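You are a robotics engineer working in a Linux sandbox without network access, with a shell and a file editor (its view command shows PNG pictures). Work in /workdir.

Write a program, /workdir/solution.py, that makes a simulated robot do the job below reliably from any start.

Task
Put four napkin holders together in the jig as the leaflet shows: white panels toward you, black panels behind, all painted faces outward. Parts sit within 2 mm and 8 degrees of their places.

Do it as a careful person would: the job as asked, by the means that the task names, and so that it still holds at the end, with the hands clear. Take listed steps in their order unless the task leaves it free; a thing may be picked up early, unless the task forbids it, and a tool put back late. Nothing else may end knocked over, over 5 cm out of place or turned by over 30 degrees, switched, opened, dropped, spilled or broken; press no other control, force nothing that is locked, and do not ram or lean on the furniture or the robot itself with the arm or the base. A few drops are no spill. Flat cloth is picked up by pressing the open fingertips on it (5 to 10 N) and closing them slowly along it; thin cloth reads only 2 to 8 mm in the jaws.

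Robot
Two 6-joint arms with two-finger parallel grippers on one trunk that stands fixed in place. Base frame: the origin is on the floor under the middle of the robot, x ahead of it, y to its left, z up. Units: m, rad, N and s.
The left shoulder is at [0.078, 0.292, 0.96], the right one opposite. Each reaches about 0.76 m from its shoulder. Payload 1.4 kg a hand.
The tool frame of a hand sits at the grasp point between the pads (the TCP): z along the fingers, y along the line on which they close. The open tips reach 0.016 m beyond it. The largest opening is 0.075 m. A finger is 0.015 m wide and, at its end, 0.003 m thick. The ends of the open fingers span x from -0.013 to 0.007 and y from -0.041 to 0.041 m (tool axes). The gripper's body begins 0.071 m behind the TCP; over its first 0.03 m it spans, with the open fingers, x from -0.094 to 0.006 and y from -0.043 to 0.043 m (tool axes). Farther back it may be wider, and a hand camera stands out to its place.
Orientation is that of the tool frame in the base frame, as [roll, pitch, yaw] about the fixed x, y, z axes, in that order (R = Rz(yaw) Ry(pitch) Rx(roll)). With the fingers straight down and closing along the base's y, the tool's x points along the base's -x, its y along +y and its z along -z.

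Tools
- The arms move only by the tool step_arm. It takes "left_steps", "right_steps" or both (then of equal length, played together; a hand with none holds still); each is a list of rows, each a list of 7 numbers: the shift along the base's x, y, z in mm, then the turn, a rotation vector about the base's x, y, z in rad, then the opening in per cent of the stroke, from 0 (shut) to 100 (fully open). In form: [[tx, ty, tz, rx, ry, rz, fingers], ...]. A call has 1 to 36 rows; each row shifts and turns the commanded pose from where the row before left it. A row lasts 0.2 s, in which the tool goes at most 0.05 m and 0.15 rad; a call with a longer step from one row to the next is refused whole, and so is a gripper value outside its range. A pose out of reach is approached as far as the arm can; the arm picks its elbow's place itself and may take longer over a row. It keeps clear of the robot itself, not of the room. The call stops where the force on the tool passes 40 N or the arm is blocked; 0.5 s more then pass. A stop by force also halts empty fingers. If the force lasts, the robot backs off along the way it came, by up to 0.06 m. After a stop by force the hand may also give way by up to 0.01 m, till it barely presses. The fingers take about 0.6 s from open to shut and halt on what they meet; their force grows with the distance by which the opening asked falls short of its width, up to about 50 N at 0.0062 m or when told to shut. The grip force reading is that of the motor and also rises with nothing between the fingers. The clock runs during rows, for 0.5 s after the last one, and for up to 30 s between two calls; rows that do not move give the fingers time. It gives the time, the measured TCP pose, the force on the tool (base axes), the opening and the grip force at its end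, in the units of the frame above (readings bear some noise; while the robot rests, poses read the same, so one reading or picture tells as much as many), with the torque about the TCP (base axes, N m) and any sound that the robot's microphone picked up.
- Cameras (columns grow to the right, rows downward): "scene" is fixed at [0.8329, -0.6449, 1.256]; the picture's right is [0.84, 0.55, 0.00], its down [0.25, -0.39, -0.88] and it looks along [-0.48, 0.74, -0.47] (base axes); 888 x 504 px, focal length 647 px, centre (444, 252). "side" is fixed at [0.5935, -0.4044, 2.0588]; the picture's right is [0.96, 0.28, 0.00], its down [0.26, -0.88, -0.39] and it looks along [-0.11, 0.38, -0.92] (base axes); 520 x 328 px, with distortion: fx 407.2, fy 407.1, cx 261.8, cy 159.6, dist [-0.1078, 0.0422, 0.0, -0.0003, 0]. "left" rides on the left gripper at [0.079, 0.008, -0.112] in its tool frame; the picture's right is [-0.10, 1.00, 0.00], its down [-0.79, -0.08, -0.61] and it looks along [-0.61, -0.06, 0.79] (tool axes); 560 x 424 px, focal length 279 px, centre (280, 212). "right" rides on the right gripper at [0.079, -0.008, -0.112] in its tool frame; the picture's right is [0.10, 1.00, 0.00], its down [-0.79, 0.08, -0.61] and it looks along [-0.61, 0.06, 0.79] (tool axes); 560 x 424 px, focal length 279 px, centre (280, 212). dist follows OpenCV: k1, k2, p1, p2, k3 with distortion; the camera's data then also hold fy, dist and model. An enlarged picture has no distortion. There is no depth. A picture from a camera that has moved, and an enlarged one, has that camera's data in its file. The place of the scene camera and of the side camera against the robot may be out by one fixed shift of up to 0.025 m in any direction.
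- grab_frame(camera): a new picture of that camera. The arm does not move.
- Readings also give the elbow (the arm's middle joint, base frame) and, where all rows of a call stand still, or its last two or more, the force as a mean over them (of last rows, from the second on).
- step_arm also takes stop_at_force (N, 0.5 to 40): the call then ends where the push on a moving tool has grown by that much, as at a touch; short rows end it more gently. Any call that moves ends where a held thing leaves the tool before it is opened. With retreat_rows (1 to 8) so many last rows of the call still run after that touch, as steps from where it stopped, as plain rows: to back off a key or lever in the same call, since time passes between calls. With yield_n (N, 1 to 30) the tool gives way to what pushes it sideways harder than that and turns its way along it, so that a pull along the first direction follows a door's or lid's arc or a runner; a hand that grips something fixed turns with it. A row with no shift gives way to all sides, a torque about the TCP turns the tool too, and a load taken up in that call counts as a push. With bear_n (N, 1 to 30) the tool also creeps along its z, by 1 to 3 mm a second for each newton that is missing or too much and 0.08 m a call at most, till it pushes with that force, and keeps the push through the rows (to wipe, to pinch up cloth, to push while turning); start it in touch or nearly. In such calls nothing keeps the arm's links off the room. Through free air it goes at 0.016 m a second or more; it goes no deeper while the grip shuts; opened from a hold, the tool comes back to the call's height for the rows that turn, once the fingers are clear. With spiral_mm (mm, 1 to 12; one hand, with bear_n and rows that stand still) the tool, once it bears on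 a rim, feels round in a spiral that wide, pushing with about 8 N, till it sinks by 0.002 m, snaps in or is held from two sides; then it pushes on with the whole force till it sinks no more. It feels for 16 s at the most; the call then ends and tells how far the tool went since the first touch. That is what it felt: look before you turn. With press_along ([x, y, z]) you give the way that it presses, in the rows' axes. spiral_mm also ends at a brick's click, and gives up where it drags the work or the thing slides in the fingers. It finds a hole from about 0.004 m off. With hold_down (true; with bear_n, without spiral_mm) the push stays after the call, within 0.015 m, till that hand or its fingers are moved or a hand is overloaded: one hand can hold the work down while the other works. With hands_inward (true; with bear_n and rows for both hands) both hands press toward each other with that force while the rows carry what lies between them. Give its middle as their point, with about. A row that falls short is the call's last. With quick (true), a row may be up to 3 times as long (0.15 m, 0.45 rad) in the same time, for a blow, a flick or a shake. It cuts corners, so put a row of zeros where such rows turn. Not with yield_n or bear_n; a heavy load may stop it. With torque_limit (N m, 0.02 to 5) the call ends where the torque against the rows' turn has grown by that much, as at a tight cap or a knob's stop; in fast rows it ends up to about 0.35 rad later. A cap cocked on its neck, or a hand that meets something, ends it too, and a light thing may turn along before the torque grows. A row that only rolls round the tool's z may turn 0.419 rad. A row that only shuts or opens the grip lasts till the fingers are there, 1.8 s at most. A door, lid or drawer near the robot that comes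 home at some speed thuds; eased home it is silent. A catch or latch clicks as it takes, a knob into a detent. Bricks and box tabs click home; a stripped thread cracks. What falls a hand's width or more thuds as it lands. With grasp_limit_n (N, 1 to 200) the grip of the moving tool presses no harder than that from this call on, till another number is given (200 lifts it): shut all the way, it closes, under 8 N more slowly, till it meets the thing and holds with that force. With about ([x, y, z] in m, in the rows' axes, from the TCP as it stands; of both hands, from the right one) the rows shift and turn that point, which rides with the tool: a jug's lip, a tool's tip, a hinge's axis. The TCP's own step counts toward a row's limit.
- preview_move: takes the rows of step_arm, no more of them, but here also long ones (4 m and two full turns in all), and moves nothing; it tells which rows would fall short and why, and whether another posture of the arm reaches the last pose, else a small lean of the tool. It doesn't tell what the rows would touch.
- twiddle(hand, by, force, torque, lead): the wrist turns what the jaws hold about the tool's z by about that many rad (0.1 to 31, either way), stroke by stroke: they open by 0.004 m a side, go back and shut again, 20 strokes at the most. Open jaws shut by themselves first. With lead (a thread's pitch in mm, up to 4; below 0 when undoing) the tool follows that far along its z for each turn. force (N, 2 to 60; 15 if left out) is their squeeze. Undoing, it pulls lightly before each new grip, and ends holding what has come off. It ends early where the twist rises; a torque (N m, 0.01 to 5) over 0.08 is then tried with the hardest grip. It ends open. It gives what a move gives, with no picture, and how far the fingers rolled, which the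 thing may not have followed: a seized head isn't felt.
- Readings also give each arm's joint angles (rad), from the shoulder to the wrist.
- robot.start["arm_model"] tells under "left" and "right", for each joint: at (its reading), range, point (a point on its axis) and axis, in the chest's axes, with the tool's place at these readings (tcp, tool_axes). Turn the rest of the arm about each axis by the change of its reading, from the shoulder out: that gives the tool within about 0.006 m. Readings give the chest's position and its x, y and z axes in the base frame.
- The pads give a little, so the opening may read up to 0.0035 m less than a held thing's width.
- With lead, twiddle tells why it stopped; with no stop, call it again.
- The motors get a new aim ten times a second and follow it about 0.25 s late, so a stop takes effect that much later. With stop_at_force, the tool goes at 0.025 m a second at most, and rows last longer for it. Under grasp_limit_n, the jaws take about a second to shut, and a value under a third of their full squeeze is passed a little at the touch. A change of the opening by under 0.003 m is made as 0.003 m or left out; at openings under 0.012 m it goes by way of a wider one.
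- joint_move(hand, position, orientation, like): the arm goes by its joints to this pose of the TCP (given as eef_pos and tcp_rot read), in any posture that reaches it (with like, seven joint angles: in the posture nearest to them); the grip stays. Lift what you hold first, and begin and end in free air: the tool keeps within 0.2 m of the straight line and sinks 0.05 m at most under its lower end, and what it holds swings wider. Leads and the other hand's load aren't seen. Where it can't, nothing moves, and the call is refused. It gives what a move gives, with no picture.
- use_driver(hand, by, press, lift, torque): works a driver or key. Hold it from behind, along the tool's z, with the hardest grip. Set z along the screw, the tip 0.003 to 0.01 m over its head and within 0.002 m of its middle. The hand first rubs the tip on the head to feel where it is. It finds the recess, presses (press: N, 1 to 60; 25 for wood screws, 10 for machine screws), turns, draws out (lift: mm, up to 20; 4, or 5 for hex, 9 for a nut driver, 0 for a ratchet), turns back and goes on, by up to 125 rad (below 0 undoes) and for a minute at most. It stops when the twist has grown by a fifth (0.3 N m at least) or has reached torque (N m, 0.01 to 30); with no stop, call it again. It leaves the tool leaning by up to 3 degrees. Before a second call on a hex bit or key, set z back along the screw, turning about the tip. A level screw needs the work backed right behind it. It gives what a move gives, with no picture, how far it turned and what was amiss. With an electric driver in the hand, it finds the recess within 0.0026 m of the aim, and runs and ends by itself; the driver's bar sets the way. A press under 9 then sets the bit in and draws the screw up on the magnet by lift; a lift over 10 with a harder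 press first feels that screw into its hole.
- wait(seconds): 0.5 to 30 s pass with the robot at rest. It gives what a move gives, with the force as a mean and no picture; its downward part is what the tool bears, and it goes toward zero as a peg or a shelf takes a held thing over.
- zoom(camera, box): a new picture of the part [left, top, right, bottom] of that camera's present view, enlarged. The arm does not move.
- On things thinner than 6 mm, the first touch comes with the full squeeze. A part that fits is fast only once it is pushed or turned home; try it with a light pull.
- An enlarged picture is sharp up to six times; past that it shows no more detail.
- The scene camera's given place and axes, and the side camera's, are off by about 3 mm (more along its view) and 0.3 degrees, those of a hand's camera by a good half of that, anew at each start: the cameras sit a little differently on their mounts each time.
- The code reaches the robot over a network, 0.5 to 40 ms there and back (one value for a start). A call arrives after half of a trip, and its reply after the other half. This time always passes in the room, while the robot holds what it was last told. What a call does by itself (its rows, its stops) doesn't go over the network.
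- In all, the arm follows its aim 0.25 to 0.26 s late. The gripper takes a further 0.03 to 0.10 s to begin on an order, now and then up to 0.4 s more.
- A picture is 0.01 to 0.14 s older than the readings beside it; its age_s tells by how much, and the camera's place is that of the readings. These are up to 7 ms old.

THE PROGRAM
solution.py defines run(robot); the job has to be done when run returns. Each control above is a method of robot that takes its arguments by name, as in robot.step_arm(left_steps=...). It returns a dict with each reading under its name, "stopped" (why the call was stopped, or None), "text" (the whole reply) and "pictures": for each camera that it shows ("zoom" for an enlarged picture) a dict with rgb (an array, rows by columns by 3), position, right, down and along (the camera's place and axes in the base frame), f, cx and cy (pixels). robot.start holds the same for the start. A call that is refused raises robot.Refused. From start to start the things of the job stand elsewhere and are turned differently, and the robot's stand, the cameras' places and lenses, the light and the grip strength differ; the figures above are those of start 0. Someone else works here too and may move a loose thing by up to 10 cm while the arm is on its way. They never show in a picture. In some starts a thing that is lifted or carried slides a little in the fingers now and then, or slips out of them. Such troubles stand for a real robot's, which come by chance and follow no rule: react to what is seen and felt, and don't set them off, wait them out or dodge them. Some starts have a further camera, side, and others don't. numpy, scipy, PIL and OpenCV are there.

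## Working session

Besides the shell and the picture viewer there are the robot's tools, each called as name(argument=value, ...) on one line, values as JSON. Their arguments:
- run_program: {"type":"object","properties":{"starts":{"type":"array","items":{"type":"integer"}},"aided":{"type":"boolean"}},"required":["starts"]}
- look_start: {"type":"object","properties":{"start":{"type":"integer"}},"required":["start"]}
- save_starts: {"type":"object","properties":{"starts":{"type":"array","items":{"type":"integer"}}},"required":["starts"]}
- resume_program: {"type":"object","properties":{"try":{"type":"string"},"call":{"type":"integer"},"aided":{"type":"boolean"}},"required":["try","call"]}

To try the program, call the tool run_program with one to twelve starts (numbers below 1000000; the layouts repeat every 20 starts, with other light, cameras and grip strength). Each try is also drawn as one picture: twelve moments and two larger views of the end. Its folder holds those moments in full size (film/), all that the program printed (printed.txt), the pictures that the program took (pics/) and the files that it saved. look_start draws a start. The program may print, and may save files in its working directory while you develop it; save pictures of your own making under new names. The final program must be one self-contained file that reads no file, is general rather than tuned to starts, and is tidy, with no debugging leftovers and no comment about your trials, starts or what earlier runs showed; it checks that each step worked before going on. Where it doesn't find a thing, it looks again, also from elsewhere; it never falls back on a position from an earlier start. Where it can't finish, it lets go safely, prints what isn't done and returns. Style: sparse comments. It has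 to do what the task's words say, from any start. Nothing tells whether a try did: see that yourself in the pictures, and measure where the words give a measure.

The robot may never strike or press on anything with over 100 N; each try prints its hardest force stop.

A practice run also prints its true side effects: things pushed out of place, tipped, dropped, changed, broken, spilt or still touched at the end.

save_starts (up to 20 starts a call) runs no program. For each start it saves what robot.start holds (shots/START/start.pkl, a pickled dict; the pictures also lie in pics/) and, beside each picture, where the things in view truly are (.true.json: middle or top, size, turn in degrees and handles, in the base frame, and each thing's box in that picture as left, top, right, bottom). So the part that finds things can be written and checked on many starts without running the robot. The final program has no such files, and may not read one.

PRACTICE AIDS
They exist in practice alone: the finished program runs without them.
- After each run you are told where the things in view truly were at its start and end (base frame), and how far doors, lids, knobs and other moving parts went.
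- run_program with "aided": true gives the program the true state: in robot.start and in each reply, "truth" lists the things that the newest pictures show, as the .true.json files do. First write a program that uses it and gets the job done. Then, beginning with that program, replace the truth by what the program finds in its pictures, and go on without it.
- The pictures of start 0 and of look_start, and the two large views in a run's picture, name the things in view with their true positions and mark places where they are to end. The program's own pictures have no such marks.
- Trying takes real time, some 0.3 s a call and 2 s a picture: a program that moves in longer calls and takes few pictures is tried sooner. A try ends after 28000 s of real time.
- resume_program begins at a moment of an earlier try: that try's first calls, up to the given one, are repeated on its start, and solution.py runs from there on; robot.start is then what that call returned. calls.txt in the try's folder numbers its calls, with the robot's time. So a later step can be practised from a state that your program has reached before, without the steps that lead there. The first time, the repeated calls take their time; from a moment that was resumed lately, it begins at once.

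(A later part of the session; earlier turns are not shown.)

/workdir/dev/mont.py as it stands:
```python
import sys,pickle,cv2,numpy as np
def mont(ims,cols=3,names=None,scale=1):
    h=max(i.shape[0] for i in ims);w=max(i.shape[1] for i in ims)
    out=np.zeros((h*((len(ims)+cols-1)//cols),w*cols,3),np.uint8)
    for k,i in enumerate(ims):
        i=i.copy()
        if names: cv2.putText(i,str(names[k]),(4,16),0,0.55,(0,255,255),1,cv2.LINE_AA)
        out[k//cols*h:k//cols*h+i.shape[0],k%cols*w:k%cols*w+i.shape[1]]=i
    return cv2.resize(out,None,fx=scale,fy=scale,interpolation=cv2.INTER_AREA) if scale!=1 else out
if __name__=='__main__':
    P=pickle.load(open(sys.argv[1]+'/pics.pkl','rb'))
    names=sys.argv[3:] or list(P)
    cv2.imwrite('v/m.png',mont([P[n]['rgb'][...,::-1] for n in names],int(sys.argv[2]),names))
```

View /workdir/v/m.png

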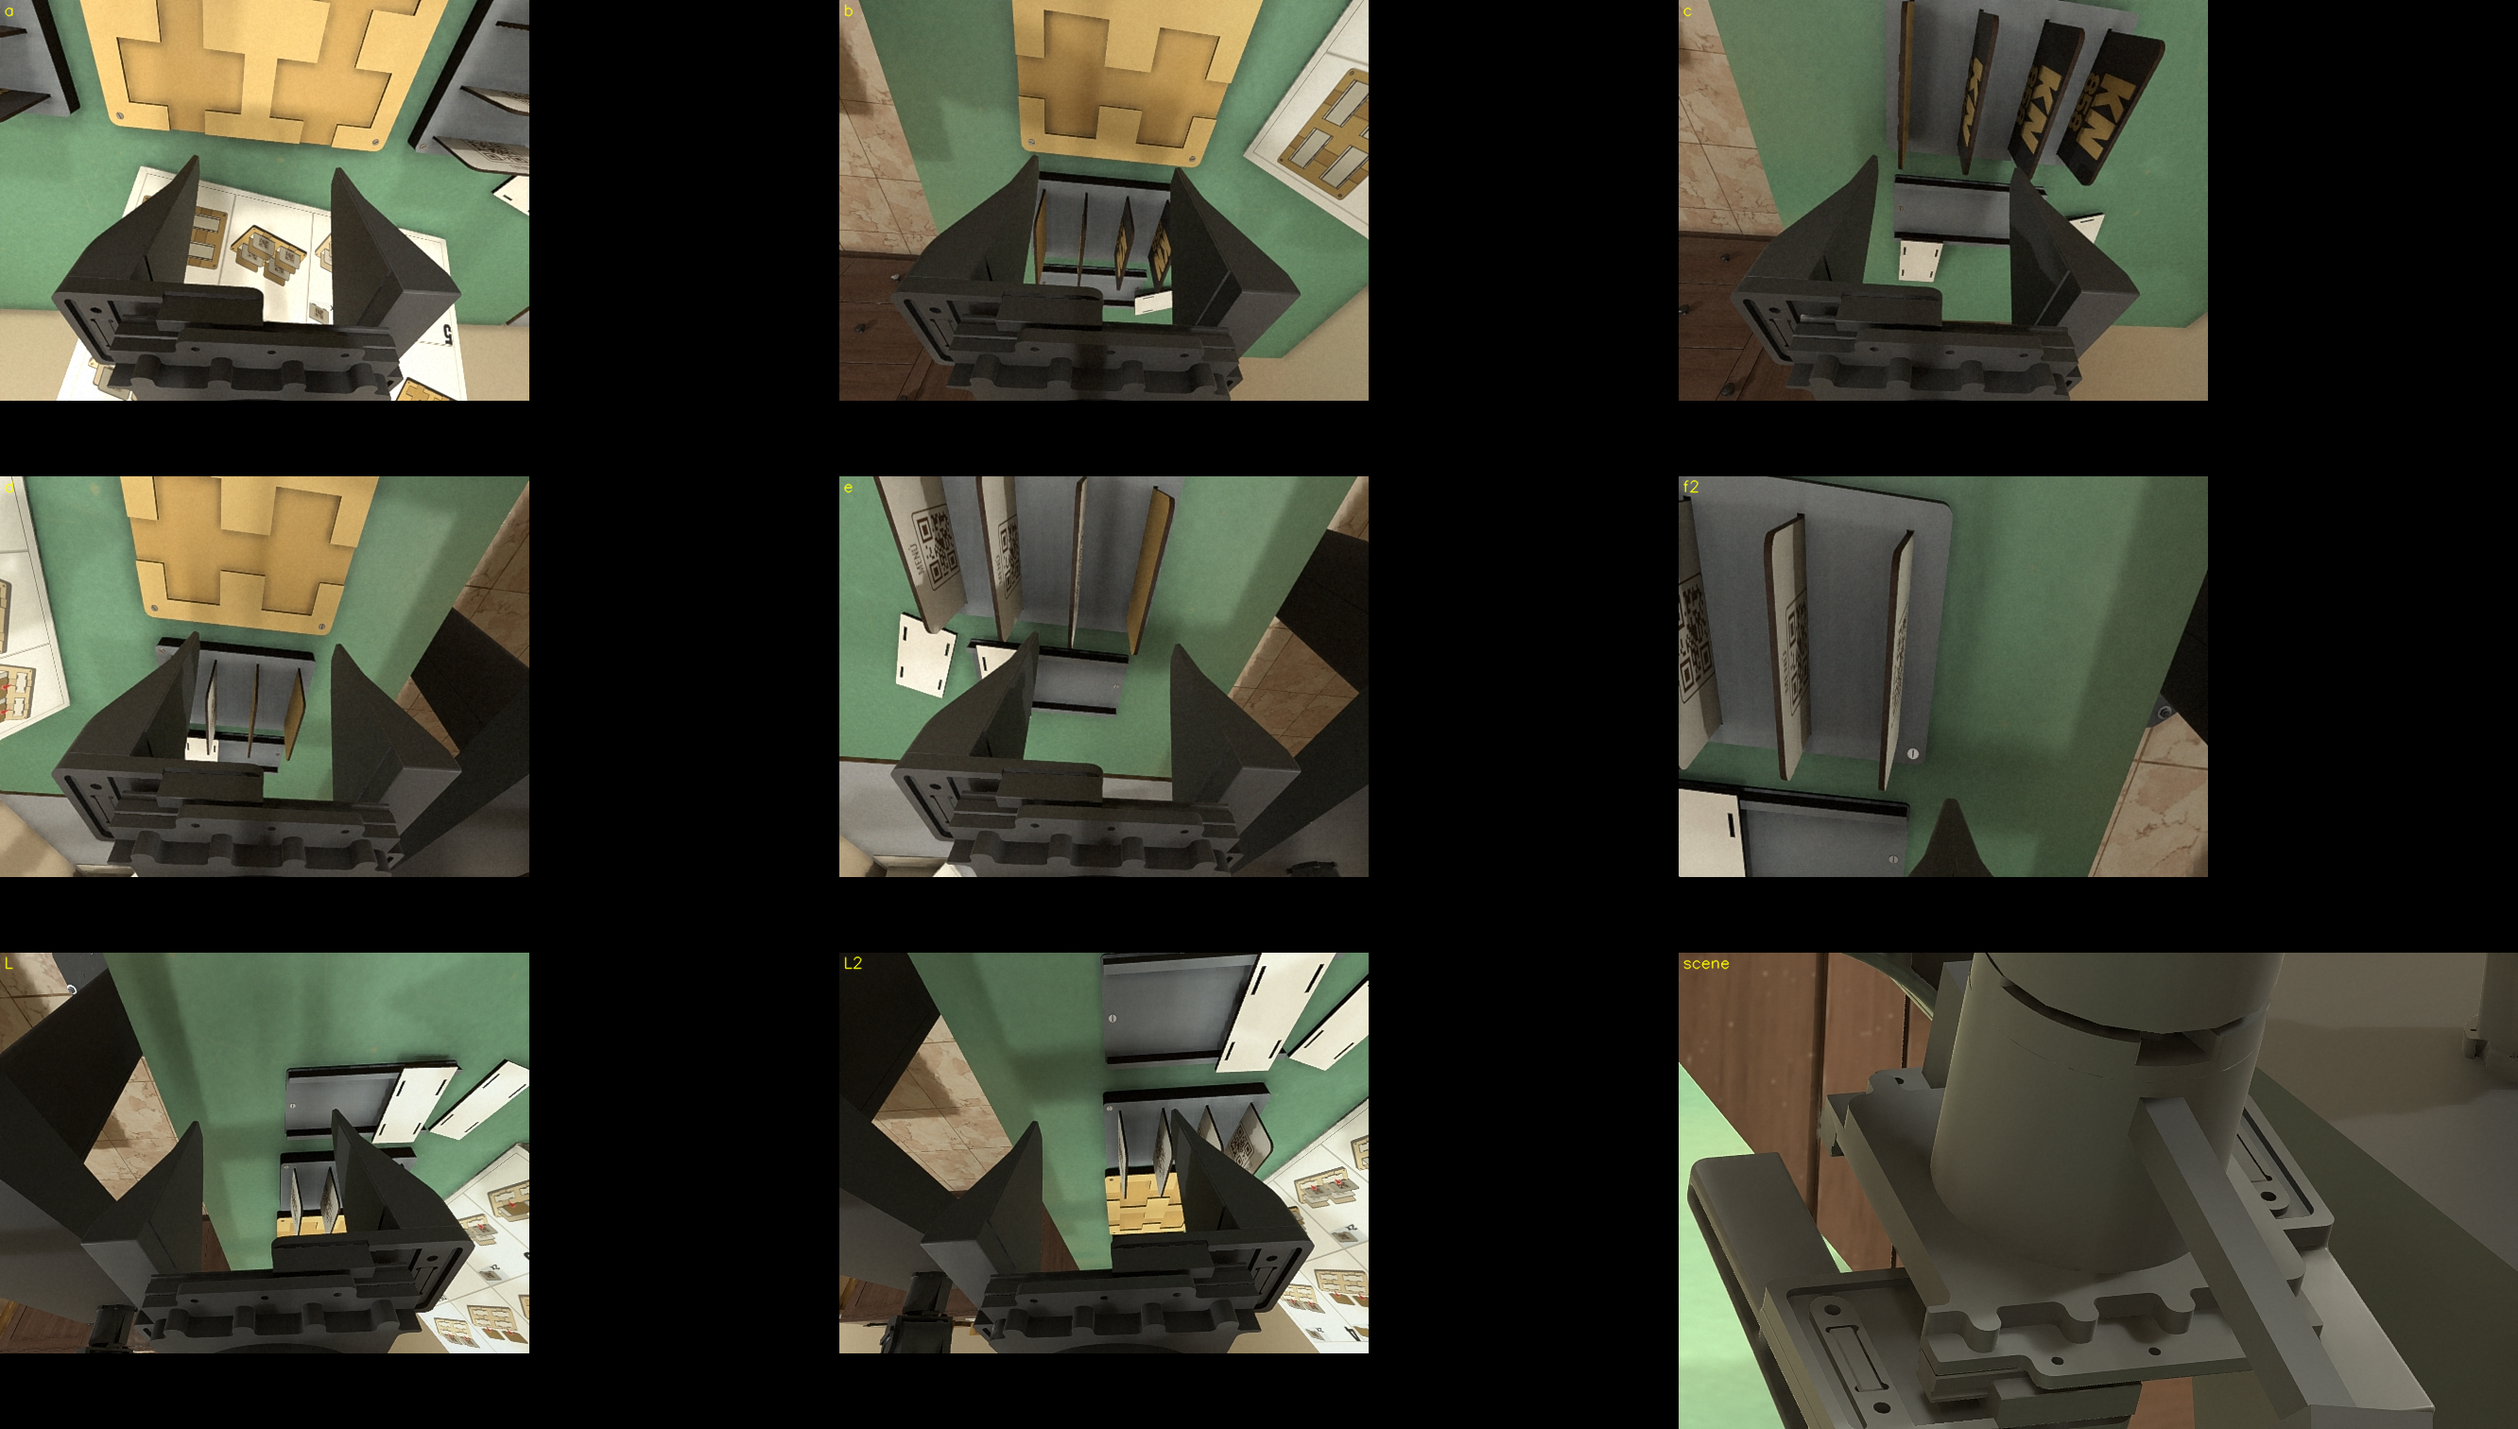

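```bash
cd /workdir; cat > dev/rect.py <<'EOF'
import numpy as np,cv2,pickle
def rect(P,C,yaw,z,ur,vr,s):
    u=np.array([np.cos(yaw),np.sin(yaw),0]);v=np.array([-u[1],u[0],0])
    U,V=np.meshgrid(np.arange(ur[0],ur[1],s),np.arange(vr[1],vr[0],-s))
    X=np.array([C[0],C[1],z])+U[...,None]*u+V[...,None]*v-P['position']
    d=X@P['along'];x=P['cx']+P['f']*(X@P['right'])/d-.5;y=P['cy']+P['f']*(X@P['down'])/d-.5
    im=cv2.remap(P['rgb'][...,::-1].copy(),x.astype('f4'),y.astype('f4'),cv2.INTER_CUBIC)
    for a in np.arange(np.ceil(ur[0]*50)/50,ur[1],.02):
        k=int(round((a-ur[0])/s));im[::4,k]=(255,255,0);cv2.putText(im,'%d'%round(a*1000),(k+2,12),0,.4,(0,0,255),1)
    for a in np.arange(np.ceil(vr[0]*50)/50,vr[1],.02):
        k=min(len(im)-1,int(round((vr[1]-a)/s)));im[k,::4]=(255,255,0);cv2.putText(im,'%d'%round(a*1000),(2,k-2),0,.4,(0,0,255),1)
    return im
if __name__=='__main__':
    P=pickle.load(open('runs/003_start7/pics.pkl','rb'));P2=pickle.load(open('runs/004_start7/pics.pkl','rb'))
    cv2.imwrite('v/m.png',np.vstack([rect(P['jig'],[.4645,-.3],-np.pi/2,.756,[-.16,.32],[-.11,.11],1/3000),rect(P2['c'],[.4645,-.3],-np.pi/2,.756,[-.0,.48],[-.11,.11],1/3000)]))
EOF
python3 dev/rect.py
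```

```text
(no output)
```

View /workdir/v/m.png

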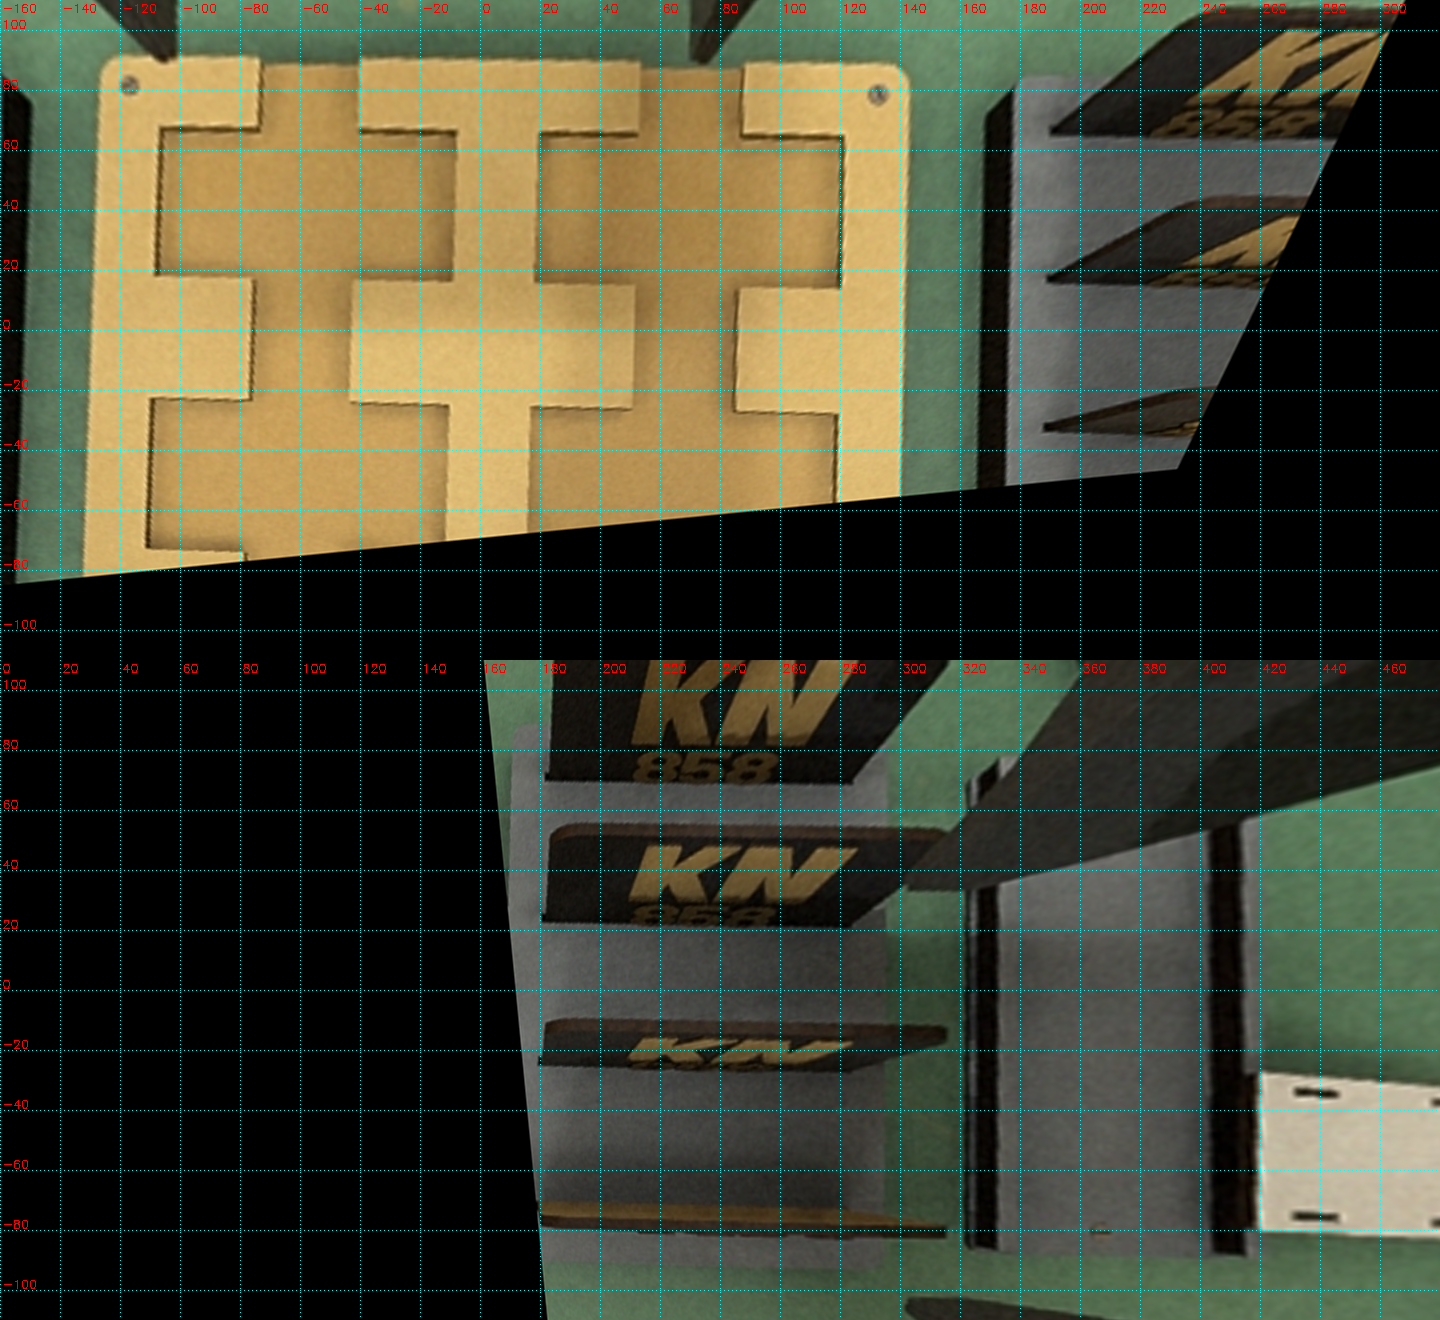

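```bash
cd /workdir; cat > dev/ex_base.py <<'EOF'
import numpy as np, pickle, math
from scipy.spatial.transform import Rotation as Rot
np.set_printoptions(precision=4,suppress=True,linewidth=150)
DOWN=np.diag([-1.,1,-1])
def rx(a): return Rot.from_rotvec([a,0,0]).as_matrix()
def ry(a): return Rot.from_rotvec([0,a,0]).as_matrix()
def rz(a): return Rot.from_rotvec([0,0,a]).as_matrix()
def ik(hand,p,R):
    s=1 if hand=='left' else -1
    w=p-0.1662*R[:,2]-0.044*R[:,0]-np.array([0.06,0.3*s,0.96])
    az=math.atan2(w[1],w[0])
    a,b,r=Rot.from_matrix(rz(-az)@R@DOWN).as_euler('YXZ')
    x=math.hypot(w[0],w[1])-0.02+0.074*math.sin(a); z=w[2]+0.074*math.cos(a)
    d=math.hypot(x,z); c=(d*d-0.264**2-0.25224**2)/(2*0.264*0.25224)
    e=math.acos(max(-1,min(1,c)))
    q1=math.atan2(x,z)-math.atan2(0.25224*math.sin(e),0.264+0.25224*math.cos(e))
    q3=e+0.2402; q4=a+math.pi-q1-q3
    return np.array([az,q1,q3,q4,b,r]),0.51624-d
def fk(hand,q):
    s=1 if hand=='left' else -1
    az,q1,q3,q4,b,r=q;a=q1+q3+q4-math.pi;f=q1+q3-0.2402
    x=0.02+0.264*math.sin(q1)+0.25224*math.sin(f)-0.074*math.sin(a);z=0.264*math.cos(q1)+0.25224*math.cos(f)-0.074*math.cos(a)
    R=rz(az)@ry(a)@rx(b)@rz(r)@DOWN
    return np.array([0.06+x*math.cos(az),0.3*s+x*math.sin(az),0.96+z])+0.1662*R[:,2]+0.044*R[:,0],R
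class Arm:
    def __init__(s,robot,hand):
        s.robot=robot;s.hand=hand;s.r=robot.start;s.g=100;s.p,s.R=s.pose()
    def rows(s,rows,**kw):
        for i in range(0,len(rows),36):
            s.r=s.robot.step_arm(**{s.hand+'_steps':[[float(x) for x in r] for r in rows[i:i+36]]},**kw)
        return s.r
    def go(s,p=None,R=None,g=None,v=0.03,w=0.12,fix=1,**kw):
        p=s.p if p is None else np.array(p,float);R=s.R if R is None else R
        if g is not None:s.g=g
        s.p=p;s.R=R
        for it in range(1+fix):
            p0,R0=s.pose();q0,_=ik(s.hand,p0,R0);q1,m=ik(s.hand,p,R)
            if m<0.002 or abs(q1[3])>1.536 or abs(q1[5])>2.06: print('UNREACHABLE',q1,m)
            n=int(max(1,np.ceil(np.linalg.norm(p-p0)/v),np.ceil(np.abs(q1-q0).sum()/w/1.2)))
            P=[fk(s.hand,q0+(q1-q0)*t) for t in np.linspace(0,1,n+1)]
            s.rows([[*((b[0]-a[0])*1000),*Rot.from_matrix(b[1]@a[1].T).as_rotvec(),s.g] for a,b in zip(P,P[1:])],**kw)
        return s.r
    def pose(s):
        return np.array(s.r[s.hand+'_eef_pos']),Rot.from_euler('xyz',s.r[s.hand+'_tcp_rot']).as_matrix()
    def say(s,tag=''):
        p,R=s.pose();h=s.hand
        print(tag,s.r['time_s'],'err',(p-s.p)*1000,np.degrees(Rot.from_matrix(R@s.R.T).as_rotvec()).round(1),'F',s.r[h+'_ft_force'],'open',s.r[h+'_opening'],s.r[h+'_grasp_force'],s.r['stopped'])
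PICS={}
def snap(robot,name,cam,box=None,A=None):
    r=robot.grab_frame(camera=cam) if box is None else robot.zoom(camera=cam,box=[float(x) for x in box])
    PICS[name]=list(r['pictures'].values())[0]
    if A: PICS[name]['tool']=A.pose();PICS[name]['open']=A.r[A.hand+'_opening'];PICS[name]['q']=A.r[A.hand+'_joint angles']
    return PICS[name]
def save(): pickle.dump(PICS,open('pics.pkl','wb'))
def tiles(robot,name,cam,boxes,A=None):
    for i,b in enumerate(boxes): snap(robot,f'{name}{i}',cam,b,A)
def at(robot,name,cam,p,r,A=None):
    P=robot.start['pictures'][cam] if cam in('scene','side') else robot.grab_frame(camera=cam)['pictures'][cam]
    d=np.array(p)-P['position'];z=d@P['along'];x=P['cx']+P['f']*d@P['right']/z;y=P['cy']+P['f']*d@P['down']/z;k=r*P['f']/z
    h,w=P['rgb'].shape[:2]
    return snap(robot,name,cam,[max(0,x-k*1.3),max(0,y-k),min(w,x+k*1.3),min(h,y+k)],A)
EOF
cat dev/ex_base.py - > solution.py <<'EOF'
def run(robot):
    A=Arm(robot,'right');B=Arm(robot,'left')
    B.go([0.2,0.45,1.0])
    A.go([0.35,-0.3,0.92]);A.go([0.465,-0.22,0.89],rz(1.57)@DOWN);A.say()
    A.go([0.393,-0.07,0.87],g=40);A.go([0.393,-0.07,0.806],v=0.015);A.go(g=0);A.say();A.go([0.393,-0.07,0.84],v=0.005);A.go([0.393,-0.07,0.93]);A.say()
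    snap(robot,'f','right',A=A);snap(robot,'fz','right',[200,100,360,220],A)
    S=robot.start['pictures']['scene']['position']
    p=np.array([0.40,-0.05,0.95]);az=math.atan2(*(S-p)[1::-1]);print(az)
    A.go(p,rz(az-np.pi/2)@DOWN);A.say()
    at(robot,'side','scene',p+[0,0,.08],.17,A);at(robot,'panel','scene',p-[0,0,.025],.05,A)
    A.go(p,rz(az)@DOWN);A.say()
    at(robot,'front','scene',p+[0,0,.08],.17,A);at(robot,'panel2','scene',p-[0,0,.025],.05,A)
    A.go([0.393,-0.07,0.88],rz(1.57)@DOWN);A.go([0.393,-0.07,0.81],v=0.01,stop_at_force=8,fix=0);A.say();A.go(g=40);A.go([0.393,-0.07,0.92])
    A.go(p,rz(az)@DOWN,g=100);at(robot,'fronto','scene',p+[0,0,.03],.07,A)
    A.go(p,rz(az-np.pi/2)@DOWN);at(robot,'sideo','scene',p+[0,0,.03],.07,A)
    A.go([0.3,-0.3,0.92],DOWN)
    for g in [100,70,35,0]:
        A.go(g=g);snap(robot,f'g{g}','right',A=A);snap(robot,f'gz{g}','right',[190,120,380,260],A)
    A.go(g=100)
    B.go([0.45,0.12,0.86],rz(-1.0)@ry(-0.3)@DOWN);B.go([0.53,0.03,0.82],rz(-1.57)@ry(-0.2)@DOWN);B.say();snap(robot,'L','left',A=B)
    at(robot,'base','left',[.511,.075,.76],.05,B)
    at(robot,'bases','scene',[.511,.075,.76],.05)
    save()
EOF
```

```text
(no output)
```

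run_program(starts=[7])

```text
start 7: the program ran to its end; ended at 79 s after 67 calls; force stops 0; side effects: none; picture: runs/005_start7/film.png
truly, at the start (base frame, m): white panel middle [0.393, -0.07, 0.783], turned -90.0 degrees; white panel middle [0.441, -0.07, 0.783], turned -90.0 degrees; white panel middle [0.489, -0.07, 0.783], turned -90.0 degrees; white panel middle [0.537, -0.07, 0.783], turned -90.0 degrees; white base middle [0.602, 0.063, 0.743], turned -112.0 degrees; white base middle [0.511, 0.075, 0.758], turned -92.0 degrees; black panel middle [0.392, -0.53, 0.783], turned -90.0 degrees; black panel middle [0.44, -0.53, 0.783], turned -90.0 degrees; black panel middle [0.488, -0.53, 0.783], turned -90.0 degrees; black panel middle [0.536, -0.53, 0.783], turned -90.0 degrees; white base middle [0.415, -0.758, 0.751], turned -91.0 degrees; white base middle [0.59, -0.693, 0.751], turned -169.0 degrees
truly, at the end (base frame, m): white panel middle [0.394, -0.072, 0.786], turned -90.0 degrees; white panel middle [0.441, -0.07, 0.783], turned -90.0 degrees; white panel middle [0.489, -0.07, 0.783], turned -90.0 degrees; white panel middle [0.537, -0.07, 0.783], turned -90.0 degrees; white base middle [0.602, 0.063, 0.743], turned -112.0 degrees; white base middle [0.511, 0.075, 0.758], turned -92.0 degrees; black panel middle [0.392, -0.53, 0.783], turned -90.0 degrees; black panel middle [0.44, -0.53, 0.783], turned -90.0 degrees; black panel middle [0.488, -0.53, 0.783], turned -90.0 degrees; black panel middle [0.536, -0.53, 0.783], turned -90.0 degrees; white base middle [0.415, -0.758, 0.751], turned -91.0 degrees; white base middle [0.59, -0.693, 0.751], turned -169.0 degrees; leaflet middle [0.746, -0.233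, 0.873], turned -101.0 degrees
 13.4 err [ 0.4 -0.1 -0.7] [ 0.1 -0.1 -0.1] F [2.2, 0.9, 0.2] open 0.0751 0.1 None
 20.4 err [-0.1  0.3 -0.9] [-0.  -0.  -0.5] F [1.1, 1.2, -1.7] open 0.002 54.2 None
 25.3 err [1.6 0.5 2. ] [ 0.1 -0.3 -0.1] F [0.4, 1.2, 0.0] open 0.002 54.2 None
1.255023833804294
 30.0 err [ 0.1 -0.1  0.3] [ 0.1  0.3 -0.2] F [-2.4, -1.7, -1.5] open 0.002 54.2 None
 34.0 err [-0.2 -0.6  0. ] [-0.1 -0.2  0.1] F [-4.5, -3.0, -1.6] open 0.002 54.0 None
 40.9 err [-0.9 -0.6  7.3] [ 0.2 -0.4  0.1] F [0.4, 1.2, 1.5] open 0.002 53.9 stopped in row 7 (right hand): the force on the tool changed by as much as was asked; the commanded pose now lies on the row's line, as far along as the tool got
UNREACHABLE [-0.5374  1.3709  0.2402  1.4269 -0.1714 -1.0237] -0.013806027243771446
UNREACHABLE [-0.5374  1.3709  0.2402  1.4269 -0.1714 -1.0237] -0.013806027243771446
 78.9 err [-10.6   5.6  -2. ] [-0.1 -0.4  0. ] F [-0.7, 0.3, 0.1] open 0.0751 0.1 None
```

```bash
cd /workdir; python3 dev/mont.py runs/005_start7 2 side front panel panel2 fronto sideo; cp v/m.png v/m1.png;  python3 dev/mont.py runs/005_start7 3 f fz base g70 g35 g0
```

```text
(no output)
```

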